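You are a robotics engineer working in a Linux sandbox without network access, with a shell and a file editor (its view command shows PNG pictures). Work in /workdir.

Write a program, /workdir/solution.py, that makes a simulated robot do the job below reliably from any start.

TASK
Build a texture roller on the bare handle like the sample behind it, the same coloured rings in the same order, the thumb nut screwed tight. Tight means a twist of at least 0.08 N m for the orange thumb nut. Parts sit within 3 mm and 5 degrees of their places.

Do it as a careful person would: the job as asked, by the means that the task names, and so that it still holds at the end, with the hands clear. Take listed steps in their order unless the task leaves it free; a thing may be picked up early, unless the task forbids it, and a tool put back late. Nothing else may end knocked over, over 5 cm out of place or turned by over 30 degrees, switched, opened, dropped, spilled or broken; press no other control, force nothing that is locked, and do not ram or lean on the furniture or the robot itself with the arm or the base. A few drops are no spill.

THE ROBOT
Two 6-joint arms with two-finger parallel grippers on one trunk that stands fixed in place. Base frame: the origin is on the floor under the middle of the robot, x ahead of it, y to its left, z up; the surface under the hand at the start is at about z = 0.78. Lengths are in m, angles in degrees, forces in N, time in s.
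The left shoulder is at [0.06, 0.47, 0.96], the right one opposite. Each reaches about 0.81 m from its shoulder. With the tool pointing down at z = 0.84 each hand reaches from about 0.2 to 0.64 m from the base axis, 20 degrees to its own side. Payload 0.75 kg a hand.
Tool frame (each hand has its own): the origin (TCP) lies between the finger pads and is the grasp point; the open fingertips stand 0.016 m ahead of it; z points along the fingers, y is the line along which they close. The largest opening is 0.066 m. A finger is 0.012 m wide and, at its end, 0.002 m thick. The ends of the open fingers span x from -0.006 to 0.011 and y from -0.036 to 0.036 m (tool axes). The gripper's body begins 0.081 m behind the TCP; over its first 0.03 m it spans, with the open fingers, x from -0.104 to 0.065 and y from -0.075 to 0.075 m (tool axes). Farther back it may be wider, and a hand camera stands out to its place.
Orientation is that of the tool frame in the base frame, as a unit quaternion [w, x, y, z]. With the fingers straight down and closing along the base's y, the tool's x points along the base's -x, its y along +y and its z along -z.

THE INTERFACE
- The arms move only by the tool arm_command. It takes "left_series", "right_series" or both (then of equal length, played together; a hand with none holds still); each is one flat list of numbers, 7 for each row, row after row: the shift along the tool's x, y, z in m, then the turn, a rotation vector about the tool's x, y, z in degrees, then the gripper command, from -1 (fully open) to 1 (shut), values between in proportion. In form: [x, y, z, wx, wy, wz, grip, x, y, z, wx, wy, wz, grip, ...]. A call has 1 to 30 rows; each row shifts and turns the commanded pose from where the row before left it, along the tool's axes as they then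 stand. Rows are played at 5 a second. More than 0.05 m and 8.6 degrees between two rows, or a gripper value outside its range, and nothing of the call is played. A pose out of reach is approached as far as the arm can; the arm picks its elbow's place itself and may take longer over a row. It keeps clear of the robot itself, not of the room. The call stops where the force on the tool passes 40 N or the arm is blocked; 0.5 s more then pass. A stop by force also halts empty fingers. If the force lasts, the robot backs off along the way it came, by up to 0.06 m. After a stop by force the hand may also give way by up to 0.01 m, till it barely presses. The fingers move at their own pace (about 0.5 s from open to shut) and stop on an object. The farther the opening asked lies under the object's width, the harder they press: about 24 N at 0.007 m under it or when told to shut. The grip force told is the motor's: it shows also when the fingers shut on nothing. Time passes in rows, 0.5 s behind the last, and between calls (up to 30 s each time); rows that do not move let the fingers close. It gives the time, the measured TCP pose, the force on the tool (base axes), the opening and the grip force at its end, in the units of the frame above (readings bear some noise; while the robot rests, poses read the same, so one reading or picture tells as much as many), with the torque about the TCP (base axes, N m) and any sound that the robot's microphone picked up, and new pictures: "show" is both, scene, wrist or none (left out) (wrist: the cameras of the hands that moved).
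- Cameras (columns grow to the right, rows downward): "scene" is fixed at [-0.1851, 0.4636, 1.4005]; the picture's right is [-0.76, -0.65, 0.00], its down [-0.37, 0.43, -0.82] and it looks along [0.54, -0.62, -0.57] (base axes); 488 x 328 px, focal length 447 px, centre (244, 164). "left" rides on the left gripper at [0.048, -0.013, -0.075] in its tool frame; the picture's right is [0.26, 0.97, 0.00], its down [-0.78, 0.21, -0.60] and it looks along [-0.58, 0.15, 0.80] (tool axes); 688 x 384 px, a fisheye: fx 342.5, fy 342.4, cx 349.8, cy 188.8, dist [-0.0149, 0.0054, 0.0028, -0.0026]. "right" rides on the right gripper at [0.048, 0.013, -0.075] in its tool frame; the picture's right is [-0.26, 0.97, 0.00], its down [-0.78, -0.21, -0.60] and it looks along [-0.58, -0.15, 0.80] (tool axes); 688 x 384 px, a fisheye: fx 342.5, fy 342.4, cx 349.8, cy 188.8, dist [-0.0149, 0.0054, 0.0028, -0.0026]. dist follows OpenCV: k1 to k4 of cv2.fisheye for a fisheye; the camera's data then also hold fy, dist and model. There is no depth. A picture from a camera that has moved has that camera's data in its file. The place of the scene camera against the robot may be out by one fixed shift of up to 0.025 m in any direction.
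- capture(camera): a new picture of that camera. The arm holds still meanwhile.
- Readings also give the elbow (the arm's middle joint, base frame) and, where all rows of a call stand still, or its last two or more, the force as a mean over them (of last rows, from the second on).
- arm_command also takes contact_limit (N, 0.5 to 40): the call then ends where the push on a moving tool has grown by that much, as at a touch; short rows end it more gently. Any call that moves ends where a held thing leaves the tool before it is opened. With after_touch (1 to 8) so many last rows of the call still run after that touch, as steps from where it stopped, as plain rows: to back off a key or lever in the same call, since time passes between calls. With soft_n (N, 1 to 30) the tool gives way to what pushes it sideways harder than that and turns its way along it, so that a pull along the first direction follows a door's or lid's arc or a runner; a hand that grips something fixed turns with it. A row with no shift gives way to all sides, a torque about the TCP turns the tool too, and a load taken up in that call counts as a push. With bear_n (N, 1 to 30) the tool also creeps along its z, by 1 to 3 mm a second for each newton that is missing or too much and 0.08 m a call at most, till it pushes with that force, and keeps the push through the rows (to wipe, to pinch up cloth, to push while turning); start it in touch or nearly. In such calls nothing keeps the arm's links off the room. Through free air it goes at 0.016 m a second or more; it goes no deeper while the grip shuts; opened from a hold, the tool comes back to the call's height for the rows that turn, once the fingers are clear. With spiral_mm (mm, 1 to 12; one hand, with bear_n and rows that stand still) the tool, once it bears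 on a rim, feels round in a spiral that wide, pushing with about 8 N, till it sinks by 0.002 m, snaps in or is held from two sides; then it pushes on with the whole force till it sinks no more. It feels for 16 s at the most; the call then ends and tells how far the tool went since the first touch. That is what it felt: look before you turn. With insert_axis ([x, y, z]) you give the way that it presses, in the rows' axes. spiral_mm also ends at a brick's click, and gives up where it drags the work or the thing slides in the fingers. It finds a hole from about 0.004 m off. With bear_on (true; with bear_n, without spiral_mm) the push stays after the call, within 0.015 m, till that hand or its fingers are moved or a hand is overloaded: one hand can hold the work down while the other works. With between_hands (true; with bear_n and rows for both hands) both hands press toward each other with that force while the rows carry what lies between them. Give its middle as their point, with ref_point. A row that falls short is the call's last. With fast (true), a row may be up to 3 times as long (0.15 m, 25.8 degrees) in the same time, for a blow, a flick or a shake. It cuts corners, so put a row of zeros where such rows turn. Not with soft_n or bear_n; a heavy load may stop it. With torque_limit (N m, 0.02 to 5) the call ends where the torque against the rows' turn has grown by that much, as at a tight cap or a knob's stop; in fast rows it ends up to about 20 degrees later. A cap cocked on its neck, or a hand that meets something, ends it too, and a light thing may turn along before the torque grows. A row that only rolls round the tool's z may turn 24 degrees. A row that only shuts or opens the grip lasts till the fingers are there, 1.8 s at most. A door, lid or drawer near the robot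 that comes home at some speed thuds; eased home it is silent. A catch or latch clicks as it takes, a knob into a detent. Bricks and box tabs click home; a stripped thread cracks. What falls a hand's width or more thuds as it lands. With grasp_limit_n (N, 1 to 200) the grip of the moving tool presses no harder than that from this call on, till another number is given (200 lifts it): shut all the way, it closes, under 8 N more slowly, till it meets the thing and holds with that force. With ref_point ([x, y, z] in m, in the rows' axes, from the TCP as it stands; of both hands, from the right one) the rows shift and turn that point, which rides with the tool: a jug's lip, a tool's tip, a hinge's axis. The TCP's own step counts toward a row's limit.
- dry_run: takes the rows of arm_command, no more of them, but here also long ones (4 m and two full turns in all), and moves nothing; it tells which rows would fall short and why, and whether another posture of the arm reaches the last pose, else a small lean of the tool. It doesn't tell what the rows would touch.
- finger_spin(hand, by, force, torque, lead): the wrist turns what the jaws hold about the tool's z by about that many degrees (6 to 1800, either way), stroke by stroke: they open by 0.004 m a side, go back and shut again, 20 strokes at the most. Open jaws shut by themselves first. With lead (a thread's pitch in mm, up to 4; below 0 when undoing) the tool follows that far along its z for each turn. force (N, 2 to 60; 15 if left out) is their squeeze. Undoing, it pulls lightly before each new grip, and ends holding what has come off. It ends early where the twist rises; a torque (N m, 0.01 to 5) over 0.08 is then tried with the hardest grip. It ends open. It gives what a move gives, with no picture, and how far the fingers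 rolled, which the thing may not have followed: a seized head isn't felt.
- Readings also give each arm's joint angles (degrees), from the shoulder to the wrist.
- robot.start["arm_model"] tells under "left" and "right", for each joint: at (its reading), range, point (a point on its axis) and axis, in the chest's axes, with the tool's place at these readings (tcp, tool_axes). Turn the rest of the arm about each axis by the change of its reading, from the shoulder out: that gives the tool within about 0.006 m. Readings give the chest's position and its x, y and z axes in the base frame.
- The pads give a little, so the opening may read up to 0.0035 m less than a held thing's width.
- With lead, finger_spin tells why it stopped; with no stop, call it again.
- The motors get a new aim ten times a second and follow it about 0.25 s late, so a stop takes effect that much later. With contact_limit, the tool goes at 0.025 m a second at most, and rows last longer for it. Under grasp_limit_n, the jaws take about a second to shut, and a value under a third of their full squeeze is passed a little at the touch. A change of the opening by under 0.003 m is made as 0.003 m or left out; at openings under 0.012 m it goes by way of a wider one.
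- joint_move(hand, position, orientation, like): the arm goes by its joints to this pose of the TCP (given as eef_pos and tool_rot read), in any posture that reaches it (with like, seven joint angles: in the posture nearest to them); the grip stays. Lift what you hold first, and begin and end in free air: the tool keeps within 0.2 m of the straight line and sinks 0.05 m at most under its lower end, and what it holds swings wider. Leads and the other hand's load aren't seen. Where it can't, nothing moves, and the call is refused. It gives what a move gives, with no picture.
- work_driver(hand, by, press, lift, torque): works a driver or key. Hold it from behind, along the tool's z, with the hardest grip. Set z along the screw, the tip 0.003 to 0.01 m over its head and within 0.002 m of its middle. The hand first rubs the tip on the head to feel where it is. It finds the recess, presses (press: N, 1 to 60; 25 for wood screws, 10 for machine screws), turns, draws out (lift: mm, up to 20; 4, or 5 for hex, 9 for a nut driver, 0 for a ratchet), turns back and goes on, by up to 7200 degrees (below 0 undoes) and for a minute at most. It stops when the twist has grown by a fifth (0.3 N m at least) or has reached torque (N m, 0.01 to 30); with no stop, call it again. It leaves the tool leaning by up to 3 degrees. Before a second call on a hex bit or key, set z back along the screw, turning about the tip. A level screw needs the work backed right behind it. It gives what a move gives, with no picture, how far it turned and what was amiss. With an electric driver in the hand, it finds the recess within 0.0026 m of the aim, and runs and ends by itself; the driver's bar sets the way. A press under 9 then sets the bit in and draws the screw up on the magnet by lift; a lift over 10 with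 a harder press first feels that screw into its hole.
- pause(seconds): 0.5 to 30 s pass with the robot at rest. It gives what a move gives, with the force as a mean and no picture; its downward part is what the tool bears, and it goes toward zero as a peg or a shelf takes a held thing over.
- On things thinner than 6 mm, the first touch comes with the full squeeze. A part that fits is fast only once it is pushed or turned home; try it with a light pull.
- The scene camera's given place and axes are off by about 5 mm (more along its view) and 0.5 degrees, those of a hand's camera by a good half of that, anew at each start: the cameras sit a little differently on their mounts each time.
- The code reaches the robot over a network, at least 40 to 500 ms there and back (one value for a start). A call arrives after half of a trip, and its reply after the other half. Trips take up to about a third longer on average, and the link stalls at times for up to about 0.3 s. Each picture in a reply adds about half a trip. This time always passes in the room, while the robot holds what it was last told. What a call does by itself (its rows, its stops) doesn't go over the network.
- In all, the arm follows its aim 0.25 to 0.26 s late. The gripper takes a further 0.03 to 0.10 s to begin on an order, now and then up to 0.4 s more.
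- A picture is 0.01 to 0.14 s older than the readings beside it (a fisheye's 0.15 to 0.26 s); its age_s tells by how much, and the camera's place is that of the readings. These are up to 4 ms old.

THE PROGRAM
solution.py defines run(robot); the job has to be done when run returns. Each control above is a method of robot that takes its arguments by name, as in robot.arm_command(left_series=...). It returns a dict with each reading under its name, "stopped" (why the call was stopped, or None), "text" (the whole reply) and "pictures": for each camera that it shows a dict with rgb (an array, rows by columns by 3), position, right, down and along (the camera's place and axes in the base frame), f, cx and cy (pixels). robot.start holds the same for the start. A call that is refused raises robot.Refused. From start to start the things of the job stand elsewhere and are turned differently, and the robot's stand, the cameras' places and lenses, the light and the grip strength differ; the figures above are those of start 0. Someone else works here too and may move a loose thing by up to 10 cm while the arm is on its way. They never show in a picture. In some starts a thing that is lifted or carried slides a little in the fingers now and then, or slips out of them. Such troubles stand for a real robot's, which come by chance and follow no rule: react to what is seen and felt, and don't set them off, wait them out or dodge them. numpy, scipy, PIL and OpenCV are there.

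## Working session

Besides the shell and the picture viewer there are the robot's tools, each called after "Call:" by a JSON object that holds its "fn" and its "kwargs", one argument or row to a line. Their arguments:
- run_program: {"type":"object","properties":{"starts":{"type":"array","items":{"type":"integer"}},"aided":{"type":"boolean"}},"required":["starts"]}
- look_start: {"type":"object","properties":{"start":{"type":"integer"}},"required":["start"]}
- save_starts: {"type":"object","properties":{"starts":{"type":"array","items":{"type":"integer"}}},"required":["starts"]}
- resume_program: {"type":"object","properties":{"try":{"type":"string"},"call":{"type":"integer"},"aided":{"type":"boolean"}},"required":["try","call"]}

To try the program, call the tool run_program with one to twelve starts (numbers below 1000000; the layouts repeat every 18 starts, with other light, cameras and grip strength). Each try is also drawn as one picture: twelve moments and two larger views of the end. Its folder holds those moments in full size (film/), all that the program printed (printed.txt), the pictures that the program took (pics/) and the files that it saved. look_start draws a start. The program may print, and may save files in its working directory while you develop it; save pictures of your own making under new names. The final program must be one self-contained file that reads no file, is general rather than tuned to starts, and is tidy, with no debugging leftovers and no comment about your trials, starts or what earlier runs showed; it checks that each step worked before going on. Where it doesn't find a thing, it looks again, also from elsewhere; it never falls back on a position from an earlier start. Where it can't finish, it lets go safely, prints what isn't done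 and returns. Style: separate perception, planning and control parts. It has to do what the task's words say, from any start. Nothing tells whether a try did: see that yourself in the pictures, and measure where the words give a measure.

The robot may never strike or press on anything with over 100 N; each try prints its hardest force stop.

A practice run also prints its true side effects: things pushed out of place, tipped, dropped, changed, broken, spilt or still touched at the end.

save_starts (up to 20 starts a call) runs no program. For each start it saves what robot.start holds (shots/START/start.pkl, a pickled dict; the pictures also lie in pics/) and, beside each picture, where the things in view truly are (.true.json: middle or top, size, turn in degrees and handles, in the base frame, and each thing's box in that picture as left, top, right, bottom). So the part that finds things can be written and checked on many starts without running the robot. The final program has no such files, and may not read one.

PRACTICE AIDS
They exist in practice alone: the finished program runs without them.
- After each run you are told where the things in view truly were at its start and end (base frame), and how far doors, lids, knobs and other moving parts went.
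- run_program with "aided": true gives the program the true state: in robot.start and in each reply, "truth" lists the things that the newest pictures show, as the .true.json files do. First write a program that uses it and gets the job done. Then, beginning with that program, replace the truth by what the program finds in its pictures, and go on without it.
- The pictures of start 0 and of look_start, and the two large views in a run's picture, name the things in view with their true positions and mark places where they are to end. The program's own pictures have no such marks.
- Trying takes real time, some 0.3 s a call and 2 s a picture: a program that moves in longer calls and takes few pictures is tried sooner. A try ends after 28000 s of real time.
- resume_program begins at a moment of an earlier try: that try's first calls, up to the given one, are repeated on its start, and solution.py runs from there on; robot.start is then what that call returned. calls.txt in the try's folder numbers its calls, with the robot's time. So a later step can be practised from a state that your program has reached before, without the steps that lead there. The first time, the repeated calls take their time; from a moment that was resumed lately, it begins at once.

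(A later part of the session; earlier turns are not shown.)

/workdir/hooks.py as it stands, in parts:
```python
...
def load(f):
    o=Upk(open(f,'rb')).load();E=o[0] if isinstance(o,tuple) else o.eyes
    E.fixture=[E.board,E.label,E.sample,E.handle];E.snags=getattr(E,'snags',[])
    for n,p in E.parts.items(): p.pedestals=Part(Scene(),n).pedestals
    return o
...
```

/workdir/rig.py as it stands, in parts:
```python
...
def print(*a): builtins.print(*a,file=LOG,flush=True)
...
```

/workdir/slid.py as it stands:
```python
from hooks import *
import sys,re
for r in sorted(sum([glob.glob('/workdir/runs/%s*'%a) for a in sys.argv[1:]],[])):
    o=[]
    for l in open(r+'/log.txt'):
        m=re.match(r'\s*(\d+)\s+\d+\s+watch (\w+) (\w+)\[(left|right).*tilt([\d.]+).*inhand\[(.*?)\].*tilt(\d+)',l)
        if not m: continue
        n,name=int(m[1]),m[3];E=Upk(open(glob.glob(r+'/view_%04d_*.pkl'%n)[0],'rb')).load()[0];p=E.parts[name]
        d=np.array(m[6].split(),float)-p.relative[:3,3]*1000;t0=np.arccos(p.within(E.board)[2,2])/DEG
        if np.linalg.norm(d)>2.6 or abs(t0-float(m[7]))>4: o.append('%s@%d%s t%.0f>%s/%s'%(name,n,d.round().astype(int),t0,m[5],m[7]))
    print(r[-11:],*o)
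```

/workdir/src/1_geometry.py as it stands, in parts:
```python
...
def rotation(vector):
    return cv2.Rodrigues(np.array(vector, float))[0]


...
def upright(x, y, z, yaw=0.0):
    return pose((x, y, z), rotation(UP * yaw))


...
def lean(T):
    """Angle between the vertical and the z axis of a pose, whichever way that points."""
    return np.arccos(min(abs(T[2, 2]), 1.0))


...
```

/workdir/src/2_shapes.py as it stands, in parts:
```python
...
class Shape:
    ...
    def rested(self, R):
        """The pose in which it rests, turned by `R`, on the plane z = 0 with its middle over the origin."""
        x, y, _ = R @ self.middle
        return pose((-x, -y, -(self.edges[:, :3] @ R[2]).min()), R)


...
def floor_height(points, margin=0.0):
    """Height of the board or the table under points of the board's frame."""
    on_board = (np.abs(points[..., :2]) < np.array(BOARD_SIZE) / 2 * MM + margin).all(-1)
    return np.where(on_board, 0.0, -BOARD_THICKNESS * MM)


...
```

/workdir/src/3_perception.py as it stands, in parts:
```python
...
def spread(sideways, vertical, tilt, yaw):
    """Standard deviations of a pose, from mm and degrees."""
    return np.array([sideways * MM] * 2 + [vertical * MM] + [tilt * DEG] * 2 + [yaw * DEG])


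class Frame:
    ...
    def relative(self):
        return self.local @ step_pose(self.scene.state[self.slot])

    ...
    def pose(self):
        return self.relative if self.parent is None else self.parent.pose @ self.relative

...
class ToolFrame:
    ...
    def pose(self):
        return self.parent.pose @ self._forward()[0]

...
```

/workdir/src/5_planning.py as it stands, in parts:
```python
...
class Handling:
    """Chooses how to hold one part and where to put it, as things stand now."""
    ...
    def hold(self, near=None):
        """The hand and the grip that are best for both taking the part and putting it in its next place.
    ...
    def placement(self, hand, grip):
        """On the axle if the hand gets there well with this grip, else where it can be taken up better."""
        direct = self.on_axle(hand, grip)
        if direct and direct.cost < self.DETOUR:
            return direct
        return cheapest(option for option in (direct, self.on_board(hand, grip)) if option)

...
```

```bash
cd /workdir; export OMP_NUM_THREADS=1; (python t11.py 0 1 2 3 4 5 6 7 8 > /tmp/a.txt & python t11.py 9 10 11 12 13 14 15 16 17 > /tmp/b.txt; wait); cat /tmp/a.txt /tmp/b.txt | grep -E 'LAYOUT|core|nut|disc|washer' | sed -E 's/ +/ /g; s/lean //g; s/bend //g' | paste - - - - - | cut -c1-330
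```

```text
LAYOUT 0	 core r 0.7 10>10 107>51 0.2s	 disc r 0.3 0>0 91>40 0.4s	 washer r 0.7 0>0 100>40 0.4s	 nut r 0.4 0>0 120>39 0.4s
LAYOUT 1	 core r 4.6 0>0 104>44 [-96. -60.] | l 0.1 0>0 56>66 1.1s	 disc r 5.5 0>0 62>43 [-96. -48.] | l 1.3 0>0 62>71 2.0s	 washer l 3.5 20>20 36>92 2.4s	 nut r 4.8 0>0 90>64 [ -96. -108.] | l 0.4 0>0 39>70 2.5s
LAYOUT 2	 core l 0.6 10>10 52>51 0.4s	 disc r 0.7 10>10 90>46 0.4s	 washer r 1.3 10>10 99>46 0.6s	 nut r 0.8 10>10 104>45 0.4s
LAYOUT 3	 core r 0.1 0>0 71>53 0.3s	 disc r 0.1 0>0 97>59 0.2s	 washer r 0.5 0>0 108>59 0.4s	 nut r 0.1 0>0 111>58 0.2s
LAYOUT 4	 core r 7.6 20>20 100>39 [-96. -24.] | l 0.6 10>10 58>54 0.7s	 disc r 7.2 20>20 58>51 [-96. -48.] | l 1.9 0>0 36>44 1.2s	 washer r 6.9 20>20 72>51 [-96. -48.] | l 3.4 0>0 39>44 1.8s	 nut r 7.2 10>10 87>31 [-96. -48.] | l 1.1 10>10 51>59 2.0s
LAYOUT 5	 core r 10.0 20>20 79>28 [-96. 48.] | l 0.9 10>10 64>39 0.7s	 disc r 7.6 30>30 45>31 1.4s	 washer r 7.7 20>20 80>44 [-96. 12.] | l 4.6 10>10 52>45 1.9s	 nut r 7.2 30>30 71>30 1.6s
LAYOUT 6	 core r 0.6 10>10 112>51 0.2s	 disc r 0.3 0>0 91>40 0.4s	 washer r 0.7 0>0 100>40 0.4s	 nut r 0.4 0>0 109>39 0.4s
LAYOUT 7	 core r 5.2 30>30 63>43 0.8s	 disc r 5.3 20>20 48>29 1.7s	 washer r 5.7 10>10 82>57 [-96. -24.] | l 3.9 0>0 43>44 2.3s	 nut r 5.5 20>20 45>28 1.5s
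LAYOUT 8	 core l 0.2 0>0 71>75 0.2s	 disc r 4.4 20>20 49>32 1.5s	 washer l 3.1 20>20 47>100 1.9s	 nut r 4.5 20>20 74>31 1.6s
LAYOUT 9	 core r 2.6 20>20 94>45 0.4s	 disc r 1.5 10>10 94>35 0.9s	 washer r 2.0 10>10 98>36 0.9s	 nut r 1.6 10>10 87>37 0.9s
LAYOUT 10	 core l 0.8 10>10 49>61 0.3s	 disc r 0.3 0>0 91>40 0.4s	 washer r 0.7 0>0 100>40 0.5s	 nut r 0.4 0>0 117>39 0.4s
LAYOUT 11	 core r 8.2 20>20 79>32 [-96. -60.] | l 0.1 0>0 48>52 0.9s	 disc r 8.8 20>20 46>54 [ -96. -108.] | l 1.9 0>0 34>57 1.2s	 washer l 6.3 20>20 25>82 1.8s	 nut r 7.4 10>10 65>33 [-96. -96.] | l 0.7 0>0 37>57 1.8s
LAYOUT 12	 core r 26.5 30>70 113>46 1.9s	 disc r 5.3 20>20 48>30 1.5s	 washer r 5.7 10>10 82>57 [-96. -24.] | l 3.9 0>0 43>44 2.3s	 nut r 5.2 20>20 60>28 1.6s
LAYOUT 13	 core l 2.1 20>20 47>79 0.6s	 disc r 5.5 10>10 60>44 [-96. -60.] | l 1.0 0>0 47>59 2.0s	 washer r 4.9 0>0 58>40 [-96. -72.] | l 1.8 0>0 41>59 2.4s	 nut r 5.3 10>10 71>47 [-96. -48.] | l 0.9 0>0 51>59 2.1s
LAYOUT 14	 core l 8.2 20>20 22>56 0.3s	 disc r 7.7 30>30 45>31 1.3s	 washer r 7.7 20>20 79>44 [-96. 12.] | l 4.6 10>10 52>45 1.9s	 nut r 7.4 30>30 45>30 1.6s
LAYOUT 15	 core r 6.6 20>20 43>61 [-96. -48.] | l 0.1 0>0 48>54 0.4s	 disc r 5.5 10>10 60>44 [-96. -60.] | l 1.0 0>0 47>59 1.9s	 washer r 5.0 0>0 58>40 [-96. -72.] | l 1.8 0>0 41>59 2.4s	 nut r 5.3 10>10 85>47 [-96. -48.] | l 0.9 0>0 51>59 2.3s
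LAYOUT 16	 core l 3.4 20>20 34>95 0.8s	 disc r 4.4 20>20 49>32 1.5s	 washer l 3.1 20>20 47>100 1.8s	 nut r 4.5 0>0 92>75 [ -96. -120.] | l 0.3 0>0 44>79 2.3s
LAYOUT 17	 core r 4.6 20>20 29>44 0.2s	 disc r 2.5 20>20 84>50 1.0s	 washer r 3.1 10>10 69>33 1.2s	 nut r 2.7 20>20 58>44 0.8s
```

```bash
cd /workdir; export OMP_NUM_THREADS=1; cat > t20.py <<'E'
from hooks import *
j=load(glob.glob('runs/024_start66/job_core_*.pkl')[0]);E=j.eyes;p=E.parts['core'];T0=p.relative
for at in [(-.077,-.335),(0,-.1),(0,0.02),(-.09,.1)]:
  for yaw in range(0,360,45):
    p.put(E.board,upright(*at,floor_height(np.array(at)),yaw*DEG)@p.shape.rested(rotation((0,100*DEG,0))),spread(1,1,1,1))
    t0=time.time();H=Handling(E,p)
    try: h=H.hold()
    except Trouble as t: print(at,yaw,t);continue
    pl=H.placement(h.hand,h.grip);T=pl.base.pose@pl.place@h.grip;P=p.pose@h.grip
    cam=lambda T:np.arccos(-T[2,:3]@E.cameras[h.hand].relative[:3,2])/DEG
    print(at,yaw,h.hand,'cost %.1f lean %.0f>%.0f cam %.0f>%.0f'%(h.cost,lean(P)/DEG,lean(T)/DEG,cam(P),cam(T)),pl.base.name,'%.1f'%pl.cost,'%.1fs'%(time.time()-t0))
print(T0, np.degrees(np.arctan2(T0[1,2],T0[0,2])))
E
python t20.py
```

```text
Traceback (most recent call last):
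  File "/workdir/t20.py", line 2, in <module>
    j=load(glob.glob('runs/024_start66/job_core_*.pkl')[0]);E=j.eyes;p=E.parts['core'];T0=p.relative
                                                                                          ^^^^^^^^^^
  File "/workdir/src/3_perception.py", line 182, in relative
    return self.local @ step_pose(self.scene.state[self.slot])
           ~~~~~~~~~~~^~~~~~~~~~~~~~~~~~~~~~~~~~~~~~~~~~~~~~~~
ValueError: matmul: Input operand 0 does not have enough dimensions (has 0, gufunc core with signature (n?,k),(k,m?)->(n?,m?) requires 1)
```

```bash
cd /workdir; export OMP_NUM_THREADS=1; sed -i 's/;T0=p.relative//; /^print(T0/d' t20.py; python t20.py
```

```text
(-0.077, -0.335) 0 right cost 18.2 lean 35>65 cam 71>30 handle 13.1 2.0s
(-0.077, -0.335) 45 right cost 24.3 lean 0>80 cam 37>65 handle 23.6 1.0s
(-0.077, -0.335) 90 right cost 19.6 lean 30>70 cam 66>35 handle 15.2 2.0s
(-0.077, -0.335) 135 right cost 19.0 lean 35>65 cam 71>30 handle 13.1 2.1s
(-0.077, -0.335) 180 right cost 23.0 lean 25>75 cam 61>40 handle 17.4 1.7s
(-0.077, -0.335) 225 right cost 23.6 lean 20>80 cam 56>45 handle 19.9 1.4s
(-0.077, -0.335) 270 right cost 19.2 lean 35>65 cam 71>30 handle 13.1 1.9s
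(-0.077, -0.335) 315 right cost 18.4 lean 35>65 cam 71>30 handle 13.1 1.9s
(0, -0.1) 0 right cost 25.1 lean 0>80 cam 37>65 handle 23.6 0.4s
(0, -0.1) 45 right cost 54.8 lean 0>80 cam 37>135 handle 51.2 0.2s
(0, -0.1) 90 right cost 25.2 lean 0>80 cam 37>65 handle 23.6 0.4s
(0, -0.1) 135 right cost 26.5 lean 0>80 cam 37>65 handle 23.6 1.4s
(0, -0.1) 180 right cost 19.1 lean 35>65 cam 71>30 handle 13.1 2.1s
(0, -0.1) 225 right cost 23.0 lean 20>80 cam 56>45 handle 19.9 0.8s
(0, -0.1) 270 right cost 19.0 lean 30>70 cam 66>35 handle 15.2 2.0s
(0, -0.1) 315 right cost 20.6 lean 30>70 cam 66>35 handle 15.2 1.9s
(0, 0.02) 0 no hand can take the core
(0, 0.02) 45 no hand can take the core
(0, 0.02) 90 left cost 19.3 lean 35>65 cam 71>31 handle 12.7 0.7s
(0, 0.02) 135 no hand can take the core
(0, 0.02) 180 right cost 30.8 lean 50>50 cam 86>17 handle 7.8 0.6s
(0, 0.02) 225 left cost 38.2 lean 5>85 cam 41>60 handle 22.5 0.5s
(0, 0.02) 270 right cost 18.8 lean 35>65 cam 71>30 handle 13.1 1.0s
(0, 0.02) 315 no hand can take the core
(-0.09, 0.1) 0 left cost 20.8 lean 30>70 cam 66>35 handle 14.6 0.7s
(-0.09, 0.1) 45 no hand can take the core
(-0.09, 0.1) 90 left cost 20.8 lean 25>75 cam 61>40 handle 16.7 2.0s
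(-0.09, 0.1) 135 no hand can take the core
(-0.09, 0.1) 180 left cost 18.6 lean 35>65 cam 71>31 handle 12.7 2.7s
(-0.09, 0.1) 225 left cost 18.1 lean 40>60 cam 76>26 handle 10.8 3.9s
(-0.09, 0.1) 270 left cost 40.7 lean 25>75 cam 14>110 handle 30.5 0.7s
(-0.09, 0.1) 315 left cost 55.8 lean 0>80 cam 36>135 handle 49.4 0.2s
```

Call:
{"fn": "run_program", "kwargs": {
  "starts": [66,84,67,68,69,70,71,72,73,74,75,76],
  "aided": true
}}

```text
start 66: the program ran to its end; ended at 794 s after 453 calls; force stops 0; side effects: none; picture: runs/025_start66/film.png
truly, at the start (base frame, m): square core middle [0.392, -0.309, 0.793], turned -88.0 degrees; blue texture ring middle [0.468, 0.253, 0.795], turned -90.0 degrees; yellow texture ring middle [0.546, 0.173, 0.795], turned -90.0 degrees; red texture ring middle [0.39, 0.253, 0.795], turned -90.0 degrees; green texture ring middle [0.39, 0.173, 0.795], turned -90.0 degrees; black texture ring middle [0.546, 0.253, 0.795], turned -90.0 degrees; white end disc middle [0.518, -0.207, 0.799], turned -90.0 degrees; steel washer middle [0.423, -0.143, 0.798], turned -90.0 degrees; orange thumb nut middle [0.423, -0.207, 0.796], turned -90.0 degrees; bare roller handle middle [0.418, -0.003, 0.84], turned -90.0 degrees; roller board middle [0.468, 0.025, 0.79], turned -90.0 degrees; purple texture ring middle [0.468, 0.173, 0.795], turned -90.0 degrees; sample roller middle [0.546, 0.001, 0.842], turned -90.0 degrees; black ink pad lid middle [0.693, -0.074, 0.794], turned -138.0 degrees; black ink pad middle [0.693, -0.074, 0.787], turned -138.0 degrees
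truly, at the end (base frame, m): blue texture ring middle [0.417, 0.063, 0.818], turned 178.0 degrees; yellow texture ring middle [0.417, 0.064, 0.83], turned 88.0 degrees; red texture ring middle [0.417, 0.064, 0.842], turned 178.0 degrees; green texture ring middle [0.417, 0.064, 0.854], turned 178.0 degrees; black texture ring middle [0.417, 0.064, 0.866], turned 178.0 degrees; white end disc middle [0.417, 0.064, 0.875], turned 179.0 degrees; orange thumb nut middle [0.417, 0.064, 0.888], turned 75.0 degrees; purple texture ring middle [0.467, 0.172, 0.795], turned -90.0 degrees
453 end cpu 108

start 84: the program ran to its end; ended at 831 s after 464 calls; force stops 0; side effects: none; picture: runs/025_start84/film.png
truly, at the start (base frame, m): square core middle [0.392, -0.309, 0.793], turned -88.0 degrees; blue texture ring middle [0.468, 0.253, 0.795], turned -90.0 degrees; yellow texture ring middle [0.546, 0.173, 0.795], turned -90.0 degrees; red texture ring middle [0.39, 0.253, 0.795], turned -90.0 degrees; green texture ring middle [0.39, 0.173, 0.795], turned -90.0 degrees; black texture ring middle [0.546, 0.253, 0.795], turned -90.0 degrees; white end disc middle [0.518, -0.207, 0.799], turned -90.0 degrees; steel washer middle [0.423, -0.143, 0.798], turned -90.0 degrees; orange thumb nut middle [0.423, -0.207, 0.796], turned -90.0 degrees; bare roller handle middle [0.418, -0.003, 0.84], turned -90.0 degrees; roller board middle [0.468, 0.025, 0.79], turned -90.0 degrees; sample roller middle [0.546, 0.001, 0.842], turned -90.0 degrees; purple texture ring middle [0.468, 0.173, 0.795], turned -90.0 degrees; black marker middle [0.653, -0.248, 0.788], turned -137.0 degrees; ochre paint tube cap middle [0.713, -0.19, 0.799], turned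 118.0 degrees; white paper scrap middle [0.704, -0.146, 0.78], its own corners [[0.67, -0.141, 0.78], [0.678, -0.206, 0.78], [0.733, -0.13, 0.78], [0.733, -0.103, 0.78]], 100% lying open
truly, at the end (base frame, m): blue texture ring middle [0.417, 0.064, 0.818], turned 178.0 degrees; yellow texture ring middle [0.417, 0.064, 0.83], turned 87.0 degrees; red texture ring middle [0.417, 0.064, 0.842], turned 177.0 degrees; green texture ring middle [0.417, 0.064, 0.854], turned 177.0 degrees; black texture ring middle [0.417, 0.064, 0.866], turned -93.0 degrees; white end disc middle [0.417, 0.064, 0.875], turned -151.0 degrees; orange thumb nut middle [0.417, 0.064, 0.888], turned 75.0 degrees; purple texture ring middle [0.467, 0.172, 0.795], turned -90.0 degrees
464 end cpu 108

start 67: the program ran to its end; ended at 840 s after 532 calls; force stops 0; side effects: none; picture: runs/025_start67/film.png
truly, at the start (base frame, m): square core middle [0.353, -0.067, 0.822], turned 92.0 degrees; blue texture ring middle [0.468, 0.303, 0.795], turned -90.0 degrees; yellow texture ring middle [0.546, 0.223, 0.795], turned -90.0 degrees; red texture ring middle [0.39, 0.303, 0.795], turned -90.0 degrees; green texture ring middle [0.39, 0.223, 0.795], turned -90.0 degrees; black texture ring middle [0.546, 0.303, 0.795], turned -90.0 degrees; white end disc middle [0.518, -0.157, 0.799], turned -90.0 degrees; steel washer middle [0.423, -0.093, 0.798], turned -90.0 degrees; orange thumb nut middle [0.527, -0.227, 0.787], turned 23.0 degrees; bare roller handle middle [0.418, 0.047, 0.84], turned -90.0 degrees; roller board middle [0.468, 0.075, 0.79], turned -90.0 degrees; purple texture ring middle [0.468, 0.223, 0.795], turned -90.0 degrees; sample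 roller middle [0.546, 0.051, 0.842], turned -90.0 degrees; black marker middle [0.653, -0.198, 0.788], turned -137.0 degrees; black ink pad lid middle [0.693, -0.024, 0.794], turned -138.0 degrees; white paper scrap middle [0.704, -0.096, 0.78], its own corners [[0.67, -0.091, 0.78], [0.678, -0.156, 0.78], [0.733, -0.08, 0.78], [0.733, -0.053, 0.78]], 100% lying open
truly, at the end (base frame, m): blue texture ring middle [0.418, 0.115, 0.818], turned -135.0 degrees; yellow texture ring middle [0.418, 0.115, 0.83], turned -136.0 degrees; red texture ring middle [0.418, 0.115, 0.842], turned -135.0 degrees; green texture ring middle [0.418, 0.115, 0.854], turned -135.0 degrees; black texture ring middle [0.418, 0.115, 0.866], turned -135.0 degrees; white end disc middle [0.417, 0.115, 0.875], turned -149.0 degrees; orange thumb nut middle [0.418, 0.115, 0.888], turned 128.0 degrees; purple texture ring middle [0.468, 0.222, 0.795], turned -90.0 degrees; bare roller handle middle [0.417, 0.047, 0.84], turned -91.0 degrees; roller board middle [0.467, 0.074, 0.79], turned -90.0 degrees; sample roller middle [0.545, 0.05, 0.842], turned -90.0 degrees
532 end cpu 115

start 68: the program ran to its end; ended at 814 s after 554 calls; force stops 0; side effects: none; picture: runs/025_start68/film.png
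truly, at the start (base frame, m): square core middle [0.524, 0.003, 0.822], turned -127.0 degrees; blue texture ring middle [0.518, 0.253, 0.795], turned -90.0 degrees; yellow texture ring middle [0.596, 0.173, 0.795], turned -90.0 degrees; red texture ring middle [0.44, 0.253, 0.795], turned -90.0 degrees; green texture ring middle [0.44, 0.173, 0.795], turned -90.0 degrees; black texture ring middle [0.596, 0.253, 0.795], turned -90.0 degrees; white end disc middle [0.568, -0.207, 0.799], turned -90.0 degrees; steel washer middle [0.473, -0.143, 0.798], turned -90.0 degrees; orange thumb nut middle [0.484, -0.244, 0.796], turned -126.0 degrees; bare roller handle middle [0.468, -0.003, 0.84], turned -90.0 degrees; roller board middle [0.518, 0.025, 0.79], turned -90.0 degrees; sample roller middle [0.596, 0.001, 0.842], turned -90.0 degrees; purple texture ring middle [0.518, 0.173, 0.795], turned -90.0 degrees
truly, at the end (base frame, m): blue texture ring middle [0.467, 0.065, 0.818], turned -64.0 degrees; yellow texture ring middle [0.467, 0.065, 0.83], turned 26.0 degrees; red texture ring middle [0.467, 0.065, 0.842], turned -64.0 degrees; green texture ring middle [0.467, 0.065, 0.854], turned -64.0 degrees; black texture ring middle [0.467, 0.065, 0.866], turned -64.0 degrees; white end disc middle [0.467, 0.065, 0.875], turned -33.0 degrees; orange thumb nut middle [0.466, 0.064, 0.888], turned 152.0 degrees; purple texture ring middle [0.517, 0.172, 0.795], turned -91.0 degrees
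554 end cpu 102

start 69: the program ran to its end; ended at 827 s after 542 calls; force stops 0; side effects: none; picture: runs/025_start69/film.png
truly, at the start (base frame, m): square core middle [0.552, -0.083, 0.822], turned 142.0 degrees; blue texture ring middle [0.468, 0.303, 0.795], turned -90.0 degrees; yellow texture ring middle [0.546, 0.223, 0.795], turned -90.0 degrees; red texture ring middle [0.39, 0.303, 0.795], turned -90.0 degrees; green texture ring middle [0.39, 0.223, 0.795], turned -90.0 degrees; black texture ring middle [0.546, 0.303, 0.795], turned -90.0 degrees; white end disc middle [0.518, -0.157, 0.799], turned -90.0 degrees; steel washer middle [0.423, -0.093, 0.798], turned -90.0 degrees; orange thumb nut middle [0.423, -0.157, 0.796], turned -90.0 degrees; bare roller handle middle [0.418, 0.047, 0.84], turned -90.0 degrees; roller board middle [0.468, 0.075, 0.79], turned -90.0 degrees; purple texture ring middle [0.468, 0.223, 0.795], turned -90.0 degrees; sample roller middle [0.546, 0.051, 0.842], turned -90.0 degrees; black marker middle [0.653, -0.198, 0.788], turned -137.0 degrees; black ink pad lid middle [0.693, -0.024, 0.794], turned -138.0 degrees; white paper scrap middle [0.704, -0.096, 0.78], its own corners [[0.67, -0.091, 0.78], [0.678, -0.156, 0.78], [0.733, -0.08, 0.78], [0.733, -0.053, 0.78]], 100% lying open
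truly, at the end (base frame, m): blue texture ring middle [0.42, 0.115, 0.818], turned -135.0 degrees; yellow texture ring middle [0.42, 0.115, 0.83], turned -137.0 degrees; red texture ring middle [0.42, 0.115, 0.842], turned -137.0 degrees; green texture ring middle [0.42, 0.115, 0.854], turned -47.0 degrees; black texture ring middle [0.42, 0.115, 0.866], turned -138.0 degrees; white end disc middle [0.42, 0.116, 0.875], turned -153.0 degrees; orange thumb nut middle [0.42, 0.116, 0.888], turned -91.0 degrees; purple texture ring middle [0.469, 0.223, 0.795], turned -90.0 degrees; bare roller handle middle [0.419, 0.048, 0.84], turned -90.0 degrees; roller board middle [0.469, 0.075, 0.79], turned -90.0 degrees; sample roller middle [0.547, 0.052, 0.842], turned -90.0 degrees
178 Trying again, as the green has moved.
542 end cpu 100

start 70: the program ran to its end; ended at 829 s after 450 calls; force stops 0; side effects: none; picture: runs/025_start70/film.png
truly, at the start (base frame, m): square core middle [0.253, -0.143, 0.822], turned 116.0 degrees; blue texture ring middle [0.368, 0.303, 0.795], turned -90.0 degrees; yellow texture ring middle [0.446, 0.223, 0.795], turned -90.0 degrees; red texture ring middle [0.29, 0.303, 0.795], turned -90.0 degrees; green texture ring middle [0.29, 0.223, 0.795], turned -90.0 degrees; black texture ring middle [0.446, 0.303, 0.795], turned -90.0 degrees; white end disc middle [0.418, -0.157, 0.799], turned -90.0 degrees; steel washer middle [0.323, -0.093, 0.798], turned -90.0 degrees; orange thumb nut middle [0.394, -0.221, 0.787], turned -51.0 degrees; sample roller middle [0.446, 0.051, 0.842], turned -90.0 degrees; bare roller handle middle [0.318, 0.047, 0.84], turned -90.0 degrees; roller board middle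 [0.368, 0.075, 0.79], turned -90.0 degrees; purple texture ring middle [0.368, 0.223, 0.795], turned -90.0 degrees; black ink pad lid middle [0.593, -0.024, 0.794], turned -138.0 degrees; black ink pad middle [0.593, -0.024, 0.787], turned -138.0 degrees; sponge middle [0.64, 0.285, 0.796]
truly, at the end (base frame, m): blue texture ring middle [0.317, 0.115, 0.818], turned -150.0 degrees; yellow texture ring middle [0.317, 0.115, 0.83], turned -150.0 degrees; red texture ring middle [0.317, 0.115, 0.842], turned -150.0 degrees; green texture ring middle [0.317, 0.115, 0.854], turned -150.0 degrees; black texture ring middle [0.318, 0.115, 0.866], turned -150.0 degrees; white end disc middle [0.318, 0.115, 0.875], turned 106.0 degrees; orange thumb nut middle [0.318, 0.115, 0.888], turned 127.0 degrees; purple texture ring middle [0.368, 0.223, 0.795], turned -90.0 degrees; sample roller middle [0.446, 0.051, 0.842], turned -90.0 degrees; roller board middle [0.368, 0.075, 0.79], turned -90.0 degrees; black marker middle [0.553, -0.198, 0.788], turned -137.0 degrees; bare roller handle middle [0.318, 0.048, 0.84], turned -90.0 degrees; sponge middle [0.64, 0.285, 0.796]
450 end cpu 107

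start 71: the program ran to its end; ended at 858 s after 447 calls; force stops 0; side effects: none; picture: runs/025_start71/film.png
truly, at the start (base frame, m): square core middle [0.487, -0.005, 0.822], turned -91.0 degrees; blue texture ring middle [0.468, 0.203, 0.795], turned -90.0 degrees; yellow texture ring middle [0.546, 0.123, 0.795], turned -90.0 degrees; red texture ring middle [0.39, 0.203, 0.795], turned -90.0 degrees; green texture ring middle [0.39, 0.123, 0.795], turned -90.0 degrees; black texture ring middle [0.546, 0.203, 0.795], turned -90.0 degrees; white end disc middle [0.518, -0.257, 0.799], turned -90.0 degrees; steel washer middle [0.423, -0.193, 0.798], turned -90.0 degrees; orange thumb nut middle [0.496, -0.345, 0.787], turned -7.0 degrees; purple texture ring middle [0.468, 0.123, 0.795], turned -90.0 degrees; bare roller handle middle [0.418, -0.053, 0.84], turned -90.0 degrees; roller board middle [0.468, -0.025, 0.79], turned -90.0 degrees; sample roller middle [0.546, -0.049, 0.842], turned -90.0 degrees; black ink pad lid middle [0.693, -0.124, 0.794], turned -138.0 degrees
truly, at the end (base frame, m): square core middle [0.417, 0.014, 0.84], turned -122.0 degrees; blue texture ring middle [0.417, 0.014, 0.818], turned -121.0 degrees; yellow texture ring middle [0.418, 0.014, 0.83], turned -121.0 degrees; red texture ring middle [0.417, 0.014, 0.842], turned -121.0 degrees; green texture ring middle [0.417, 0.014, 0.854], turned -121.0 degrees; black texture ring middle [0.417, 0.014, 0.866], turned -121.0 degrees; white end disc middle [0.417, 0.014, 0.875], turned -48.0 degrees; orange thumb nut middle [0.417, 0.014, 0.888], turned -23.0 degrees; purple texture ring middle [0.467, 0.122, 0.795], turned -90.0 degrees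; bare roller handle middle [0.417, -0.053, 0.84], turned -91.0 degrees; black marker middle [0.653, -0.298, 0.788], turned -137.0 degrees
447 end cpu 87

start 72: the program ran to its end; ended at 739 s after 448 calls; force stops 0; side effects: none; picture: runs/025_start72/film.png
truly, at the start (base frame, m): square core middle [0.266, -0.146, 0.822], turned -45.0 degrees; blue texture ring middle [0.368, 0.203, 0.795], turned -90.0 degrees; yellow texture ring middle [0.446, 0.123, 0.795], turned -90.0 degrees; red texture ring middle [0.29, 0.203, 0.795], turned -90.0 degrees; green texture ring middle [0.29, 0.123, 0.795], turned -90.0 degrees; black texture ring middle [0.446, 0.203, 0.795], turned -90.0 degrees; white end disc middle [0.418, -0.257, 0.799], turned -90.0 degrees; steel washer middle [0.323, -0.193, 0.798], turned -90.0 degrees; orange thumb nut middle [0.349, -0.396, 0.787], turned -26.0 degrees; bare roller handle middle [0.318, -0.053, 0.84], turned -90.0 degrees; sample roller middle [0.446, -0.049, 0.842], turned -90.0 degrees; roller board middle [0.368, -0.025, 0.79], turned -90.0 degrees; black marker middle [0.553, -0.298, 0.788], turned -137.0 degrees; purple texture ring middle [0.368, 0.123, 0.795], turned -90.0 degrees; ochre paint tube cap middle [0.613, -0.24, 0.799], turned 118.0 degrees; white paper scrap middle [0.604, -0.196, 0.78], its own corners [[0.57, -0.191, 0.78], [0.578, -0.256, 0.78], [0.633, -0.18, 0.78], [0.633, -0.153, 0.78]], 100% lying open
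truly, at the end (base frame, m): blue texture ring middle [0.317, 0.015, 0.818], turned -136.0 degrees; yellow texture ring middle [0.317, 0.015, 0.83], turned -136.0 degrees; red texture ring middle [0.317, 0.015, 0.842], turned -46.0 degrees; green texture ring middle [0.317, 0.015, 0.854], turned -137.0 degrees; black texture ring middle [0.317, 0.015, 0.866], turned -136.0 degrees; white end disc middle [0.317, 0.015, 0.875], turned -44.0 degrees; orange thumb nut middle [0.317, 0.015, 0.888], turned 15.0 degrees; purple texture ring middle [0.367, 0.123, 0.795], turned -90.0 degrees; black marker middle [0.553, -0.298, 0.788], turned -137.0 degrees; bare roller handle middle [0.316, -0.053, 0.84], turned -91.0 degrees; ochre paint tube cap middle [0.613, -0.24, 0.799], turned 118.0 degrees; white paper scrap middle [0.604, -0.196, 0.78], its own corners [[0.57, -0.191, 0.78], [0.578, -0.256, 0.78], [0.633, -0.18, 0.78], [0.633, -0.153, 0.78]], 100% lying open; roller board middle [0.367, -0.025, 0.79], turned -90.0 degrees; sample roller middle [0.444, -0.05, 0.842], turned -90.0 degrees
448 end cpu 86

start 73: the program ran to its end; ended at 828 s after 510 calls; force stops 0; side effects: none; picture: runs/025_start73/film.png
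truly, at the start (base frame, m): square core middle [0.37, -0.285, 0.813], turned -157.0 degrees; blue texture ring middle [0.418, 0.303, 0.795], turned -90.0 degrees; yellow texture ring middle [0.496, 0.223, 0.795], turned -90.0 degrees; red texture ring middle [0.34, 0.303, 0.795], turned -90.0 degrees; green texture ring middle [0.34, 0.223, 0.795], turned -90.0 degrees; black texture ring middle [0.496, 0.303, 0.795], turned -90.0 degrees; white end disc middle [0.468, -0.157, 0.799], turned -90.0 degrees; steel washer middle [0.373, -0.093, 0.798], turned -90.0 degrees; orange thumb nut middle [0.378, -0.191, 0.796], turned 69.0 degrees; bare roller handle middle [0.368, 0.047, 0.84], turned -90.0 degrees; purple texture ring middle [0.418, 0.223, 0.795], turned -90.0 degrees; sample roller middle [0.496, 0.051, 0.842], turned -90.0 degrees; roller board middle [0.418, 0.075, 0.79], turned -90.0 degrees; black marker middle [0.603, -0.198, 0.788], turned -137.0 degrees; black ink pad lid middle [0.643, -0.024, 0.794], turned -138.0 degrees; black ink pad middle [0.643, -0.024, 0.787], turned -138.0 degrees
truly, at the end (base frame, m): blue texture ring middle [0.368, 0.115, 0.818], turned -152.0 degrees; yellow texture ring middle [0.368, 0.115, 0.83], turned -152.0 degrees; red texture ring middle [0.368, 0.115, 0.842], turned -152.0 degrees; green texture ring middle [0.368, 0.115, 0.854], turned -152.0 degrees; black texture ring middle [0.368, 0.115, 0.866], turned -152.0 degrees; white end disc middle [0.368, 0.115, 0.875], turned 180.0 degrees; orange thumb nut middle [0.367, 0.115, 0.888], turned -2.0 degrees; purple texture ring middle [0.418, 0.222, 0.795], turned -90.0 degrees; sample roller middle [0.495, 0.05, 0.842], turned -90.0 degrees; bare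 roller handle middle [0.367, 0.047, 0.84], turned -91.0 degrees; roller board middle [0.417, 0.074, 0.79], turned -90.0 degrees; black marker middle [0.603, -0.198, 0.788], turned -137.0 degrees
334 Trying again, as the nut has moved.
510 end cpu 101

start 74: the program ran to its end; ended at 749 s after 431 calls; force stops 0; side effects: none; picture: runs/025_start74/film.png
truly, at the start (base frame, m): square core middle [0.315, -0.041, 0.822], turned 31.0 degrees; blue texture ring middle [0.418, 0.203, 0.795], turned -90.0 degrees; yellow texture ring middle [0.496, 0.123, 0.795], turned -90.0 degrees; red texture ring middle [0.34, 0.203, 0.795], turned -90.0 degrees; green texture ring middle [0.34, 0.123, 0.795], turned -90.0 degrees; black texture ring middle [0.496, 0.203, 0.795], turned -90.0 degrees; white end disc middle [0.468, -0.257, 0.799], turned -90.0 degrees; steel washer middle [0.373, -0.193, 0.798], turned -90.0 degrees; orange thumb nut middle [0.393, -0.274, 0.796], turned -80.0 degrees; bare roller handle middle [0.368, -0.053, 0.84], turned -90.0 degrees; purple texture ring middle [0.418, 0.123, 0.795], turned -90.0 degrees; roller board middle [0.418, -0.025, 0.79], turned -90.0 degrees; sample roller middle [0.496, -0.049, 0.842], turned -90.0 degrees; black marker middle [0.603, -0.298, 0.788], turned -137.0 degrees; ochre paint tube cap middle [0.663, -0.24, 0.799], turned 118.0 degrees; black ink pad lid middle [0.643, -0.124, 0.794], turned -138.0 degrees
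truly, at the end (base frame, m): blue texture ring middle [0.367, 0.015, 0.818], turned 117.0 degrees; yellow texture ring middle [0.367, 0.015, 0.83], turned -153.0 degrees; red texture ring middle [0.367, 0.015, 0.842], turned 117.0 degrees; green texture ring middle [0.367, 0.015, 0.854], turned -153.0 degrees; black texture ring middle [0.367, 0.015, 0.866], turned -153.0 degrees; white end disc middle [0.367, 0.015, 0.875], turned -79.0 degrees; orange thumb nut middle [0.368, 0.015, 0.888], turned -24.0 degrees; purple texture ring middle [0.418, 0.122, 0.795], turned -90.0 degrees; black marker middle [0.603, -0.298, 0.788], turned -137.0 degrees; bare roller handle middle [0.367, -0.053, 0.84], turned -91.0 degrees; roller board middle [0.417, -0.026, 0.79], turned -90.0 degrees
130 Trying again, as the red is no longer where it was.
431 end cpu 107

start 75: the program ran to its end; ended at 675 s after 402 calls; force stops 0; side effects: none; picture: runs/025_start75/film.png
truly, at the start (base frame, m): square core middle [0.26, -0.03, 0.822], turned 41.0 degrees; blue texture ring middle [0.368, 0.153, 0.795], turned -90.0 degrees; yellow texture ring middle [0.446, 0.073, 0.795], turned -90.0 degrees; red texture ring middle [0.29, 0.153, 0.795], turned -90.0 degrees; green texture ring middle [0.29, 0.073, 0.795], turned -90.0 degrees; black texture ring middle [0.446, 0.153, 0.795], turned -90.0 degrees; white end disc middle [0.418, -0.307, 0.799], turned -90.0 degrees; steel washer middle [0.323, -0.243, 0.798], turned -90.0 degrees; orange thumb nut middle [0.387, -0.379, 0.787], turned 165.0 degrees; purple texture ring middle [0.368, 0.073, 0.795], turned -90.0 degrees; sample roller middle [0.446, -0.099, 0.842], turned -90.0 degrees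; bare roller handle middle [0.318, -0.103, 0.84], turned -90.0 degrees; roller board middle [0.368, -0.075, 0.79], turned -90.0 degrees; black marker middle [0.553, -0.348, 0.788], turned -137.0 degrees; ochre paint tube cap middle [0.613, -0.29, 0.799], turned 118.0 degrees; white paper scrap middle [0.604, -0.246, 0.78], its own corners [[0.57, -0.242, 0.78], [0.578, -0.306, 0.78], [0.633, -0.23, 0.78], [0.633, -0.203, 0.78]], 100% lying open
truly, at the end (base frame, m): square core middle [0.318, -0.036, 0.84], turned 58.0 degrees; blue texture ring middle [0.317, -0.036, 0.818], turned -32.0 degrees; yellow texture ring middle [0.317, -0.036, 0.83], turned -122.0 degrees; red texture ring middle [0.318, -0.036, 0.842], turned -33.0 degrees; green texture ring middle [0.318, -0.036, 0.854], turned -33.0 degrees; black texture ring middle [0.317, -0.036, 0.866], turned -123.0 degrees; white end disc middle [0.318, -0.036, 0.875], turned -58.0 degrees; orange thumb nut middle [0.318, -0.036, 0.888], turned -149.0 degrees; black marker middle [0.553, -0.348, 0.788], turned -137.0 degrees; bare roller handle middle [0.317, -0.104, 0.84], turned -91.0 degrees; purple texture ring middle [0.368, 0.072, 0.795], turned -90.0 degrees; roller board middle [0.367, -0.076, 0.79], turned -90.0 degrees; ochre paint tube cap middle [0.613, -0.29, 0.799], turned 118.0 degrees; sample roller middle [0.445, -0.1, 0.842], turned -90.0 degrees; white paper scrap middle [0.604, -0.246, 0.78], its own corners [[0.57, -0.242, 0.78], [0.578, -0.306, 0.78], [0.633, -0.23, 0.78], [0.633, -0.203, 0.78]], 100% lying open; black ink pad lid middle [0.593, -0.174, 0.794], turned -138.0 degrees
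123 Trying again, as the red has moved.
402 end cpu 109

start 76: the program ran to its end; ended at 885 s after 520 calls; force stops 0; side effects: none; picture: runs/025_start76/film.png
truly, at the start (base frame, m): square core middle [0.419, -0.22, 0.813], turned -89.0 degrees; blue texture ring middle [0.518, 0.303, 0.795], turned -90.0 degrees; yellow texture ring middle [0.596, 0.223, 0.795], turned -90.0 degrees; red texture ring middle [0.44, 0.303, 0.795], turned -90.0 degrees; green texture ring middle [0.44, 0.223, 0.795], turned -90.0 degrees; black texture ring middle [0.596, 0.303, 0.795], turned -90.0 degrees; white end disc middle [0.568, -0.157, 0.799], turned -90.0 degrees; steel washer middle [0.473, -0.093, 0.798], turned -90.0 degrees; orange thumb nut middle [0.485, -0.267, 0.787], turned -38.0 degrees; bare roller handle middle [0.468, 0.047, 0.84], turned -90.0 degrees; purple texture ring middle [0.518, 0.223, 0.795], turned -90.0 degrees; roller board middle [0.518, 0.075, 0.79], turned -90.0 degrees; sample roller middle [0.596, 0.051, 0.842], turned -90.0 degrees; black marker middle [0.703, -0.198, 0.788], turned -137.0 degrees
truly, at the end (base frame, m): blue texture ring middle [0.466, 0.114, 0.818], turned -139.0 degrees; yellow texture ring middle [0.466, 0.114, 0.83], turned 42.0 degrees; red texture ring middle [0.466, 0.114, 0.842], turned -139.0 degrees; green texture ring middle [0.466, 0.115, 0.854], turned -139.0 degrees; black texture ring middle [0.466, 0.115, 0.866], turned -49.0 degrees; white end disc middle [0.466, 0.115, 0.875], turned -153.0 degrees; steel washer middle [0.466, 0.114, 0.879], turned -150.0 degrees; orange thumb nut middle [0.466, 0.115, 0.888], turned -159.0 degrees; purple texture ring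 middle [0.517, 0.222, 0.795], turned -91.0 degrees; bare roller handle middle [0.465, 0.047, 0.84], turned -91.0 degrees
520 end cpu 98
```

```bash
cd /workdir; for r in runs/025*; do echo "== $r $(grep 'turned to' $r/log.txt | tail -4 | awk '{printf "%s ",$7}') strokes $(grep -c 'shut 2[3-6]' $r/log.txt)"; grep -B1 -A3 -E 'PRINT Try' $r/log.txt | grep -E 'watch|find' | sed -E 's/ +/ /g' | cut -c1-170; grep TEXT $r/log.txt | cut -c1-150 | head -5; done; python slid.py 025 | tail -20
```

```text
== runs/025_start66 0.22 0.19 0.16 0.26  strokes 10
== runs/025_start67 0.14 0.10 0.14 0.24  strokes 11
== runs/025_start68 0.16 0.19 0.15 0.30  strokes 11
== runs/025_start69 0.14 0.15 0.16 0.45  strokes 11
 178 249 watch False green unknown b0.00 fix0.62 TRUE [-57. 100.] z[ 0. 12.] yaw-81.0 tilt0
 181 254 find True green[board] [-57.2 100.8] z-0.0 yaw9 tilt0.1 TRUE [-57. 100.] z[ 0. 12.] yaw-81.0 tilt0
== runs/025_start70 0.12 0.13 0.22 0.25  strokes 10
== runs/025_start71 0.19 0.17 0.17 0.28  strokes 10
== runs/025_start72 0.16 0.14 0.45  strokes 10
== runs/025_start73 0.18 0.15 0.13 0.39  strokes 11
 334 514 watch True nut[board] [ -40.2 -266.3] z0.1 yaw-1 tilt0.2 b0.83 fix0.76 TRUE [ -42. -265.] z[ 0. 14.] yaw69.0 tilt0
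== runs/025_start74 0.17 0.15 0.19 0.42  strokes 10
 130 236 watch False red unknown b0.00 fix0.62 TRUE [ 19. 210.] z[ 0. 12.] yaw-90.0 tilt0
 133 244 find True red[board] [ 19.5 210.4] z-0.0 yaw0 tilt0.0 TRUE [ 19. 210.] z[ 0. 12.] yaw-90.0 tilt0
== runs/025_start75 0.11 0.18 0.17 0.27  strokes 10
 123 208 watch False red unknown b0.00 fix0.81 TRUE [-28. 214.] z[ 0. 12.] yaw-96.0 tilt0
 126 215 find True red[board] [-27.9 214.2] z0.0 yaw-6 tilt0.1 TRUE [-28. 214.] z[ 0. 12.] yaw-96.0 tilt0
== runs/025_start76 0.18 0.15 0.16 0.52  strokes 11
== runs/025_start84 0.15 0.20 0.16 0.29  strokes 10
025_start66 core@40[1 0 9] t0>8.2/7
025_start67
025_start68
025_start69
025_start70
025_start71
025_start72
025_start73
025_start74
025_start75
025_start76
025_start84
```

```bash
cd /workdir; ./lg 025_start73 325 350 'settled|travel'; echo; ./lg 025_start66 28 62 ; grep -E 'nut' runs/025_start73/log.txt | head -5 | cut -c1-200
```

```text
325 watch True washer[left] [-49.5 39.9] z94.6 yaw16 tilt0.9 axle[0.1 -0.3] inhand[3.5 0.1 12.9] b0.87 fix0.62 TRUE [-50 40] z[95 98] yaw-75.0 tilt1
328 watch True washer[handle] [-49.6 40.1] z88.5 yaw1 tilt1.2 axle[-0 0] b0.87 fix0.64 TRUE [-50 40] z[88 91] yaw-75.0 tilt0
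328 MOUNTED washer[handle] [-49.6 40.1] z88.5 yaw1 tilt1.2 axle[-0 0] TRUE [-50 40] z[88 91] yaw-75.0 tilt0 cpu 80
328 mount nut
328 pick nut
328 hold 7.9 right [379 -195 803] yaw90 lean10 -> 4.9 board [-96 -48 0] yaw-45 lean0 tool [323 27 811] yaw45 lean10
332 stock green yellow purple red black blue core disc washer nut fix0.62
332 watch True nut[board] [-38.5 -262.8] z-8.8 yaw0 tilt0.1 b0.54 fix0.62 TRUE [-42 -265] z[0 14] yaw69.0 tilt0
332 hold 12.0 right [380 -185 804] yaw90 lean0 -> 4.7 board [-96 -108 0] yaw-75 lean0 tool [326 -32 813] yaw15 lean0
332 take right nut [380 -185 804] yaw90 lean0
334 stock green yellow purple red black blue core disc washer nut fix0.76
334 watch True nut[board] [-40.2 -266.3] z0.1 yaw-1 tilt0.2 b0.83 fix0.76 TRUE [-42 -265] z[0 14] yaw69.0 tilt0
334 PRINT Trying again, as the nut has moved.
334 pick nut
334 hold 4.8 right [381 -189 807] yaw44 lean0 -> 4.8 board [-96 -108 0] yaw-30 lean0 tool [327 -32 807] yaw15 lean0
336 stock green yellow purple red black blue core disc washer nut fix0.66
336 watch True nut[board] [-40.2 -266.3] z0.3 yaw-1 tilt0.1 b0.97 fix0.66 TRUE [-42 -265] z[0 14] yaw69.0 tilt0
336 hold 4.8 right [381 -189 808] yaw44 lean0 -> 4.8 board [-96 -108 0] yaw-30 lean0 tool [327 -32 807] yaw15 lean0
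336 take right nut [381 -189 808] yaw44 lean0
338 stock green yellow purple red black blue core disc washer nut fix0.67
338 watch True nut[board] [-40.5 -266.2] z0.2 yaw-1 tilt0.0 b0.98 fix0.67 TRUE [-42 -265] z[0 14] yaw69.0 tilt0
342 shut 25.0
342 deliver nut
342 set_down nut [-96 -108 0] yaw-30 lean0
344 watch True nut[right] [-92.7 -104.9] z32.5 yaw-30 tilt0.4 inhand[3.2 -0 18.8] b0.96 fix0.71 TRUE [-94 -105] z[32 46] yaw40.0 tilt1

29 watch True core[board] [-75.8 -335.3] z10.4 yaw93 tilt100.7 b1.16 fix0.55 TRUE [-76 -334] z[-19 27] yaw-88.0 tilt100
29 hold 19.3 right [398 -332 803] yaw92 lean36 -> 13.0 handle [0 0 95] yaw0 lean0 tool [410 64 934] yaw-180 lean65
31 watch True core[board] [-76 -336] z10.5 yaw90 tilt99.9 b1.05 fix0.54 TRUE [-76 -334] z[-19 27] yaw-88.0 tilt100
31 settled 0 [0 0.6 5.2] q[4 16 123 48 52 -121]
36 settled 4 [-1.2 -0.4 -0.9] q[4 23 123 53 47 -128]
37 shut 15.0
37 travel right [412 64 963] yaw-178 lean64
40 watch True core[right] [-48 41.1] z122.7 yaw-0 tilt8.2 axle[6.4 1 ] inhand[-40.3 -1.1 41.4] b0.86 fix0.65 TRUE [-48 40] z[120 189] yaw-180.0 tilt7
43 settled 2 [0.2 -0.1 -1.6] q[71 51 47 -55 71 -94]
44 watch True core[right] [-49.8 39.9] z107.0 yaw0 tilt0.7 axle[-0.4 -0.7] inhand[-40.7 -1.2 41.2] b0.87 fix0.62 TRUE [-50 40] z[106 173] yaw-180.0 tilt2
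52 settled 8 [-0.3 -0.2 -0.9] q[71 51 49 -57 70 -92]
53 watch True core[right] [-50.4 40 ] z93.7 yaw0 tilt0.9 axle[-1 -0.7] inhand[-41.2 -0.8 40.7] b0.93 fix0.62 TRUE [-50 40] z[93 159] yaw-180.0 tilt1
56 watch True core[handle] [-50.1 39.8] z18.6 yaw1 tilt0.1 axle[-0.2 -0.3] b0.86 fix0.61 TRUE [-50 40] z[18 83] yaw-180.0 tilt0
56 MOUNTED core[handle] [-50.1 39.8] z18.6 yaw1 tilt0.1 axle[-0.2 -0.3] TRUE [-50 40] z[18 83] yaw-180.0 tilt0 cpu 33
56 pick blue
56 hold 0.2 left [476 253 808] yaw-0 lean0 -> 0.1 handle [0 0 75] yaw-89 lean0 tool [422 61 883] yaw-89 lean0
57 travel left [476 253 853] yaw-0 lean0
61 watch True blue[board] [0 228.6] z0.5 yaw0 tilt0.2 b1.73 fix0.72 TRUE [0 228] z[0 12] yaw-90.0 tilt0
61 hold 0.2 left [476 253 809] yaw-0 lean0 -> 0.1 handle [0 0 75] yaw-89 lean0 tool [423 61 883] yaw-89 lean0
  15    37        stock green yellow purple red black blue core disc washer nut fix0.60
  17    42      stock green yellow purple red black blue core disc washer nut fix0.78
  20    48          stock green yellow purple red black blue core disc washer nut fix0.67
  22    50            stock green yellow purple red black blue core disc washer nut fix0.22
  49    94          stock green yellow purple red black blue core disc washer nut fix0.67
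```

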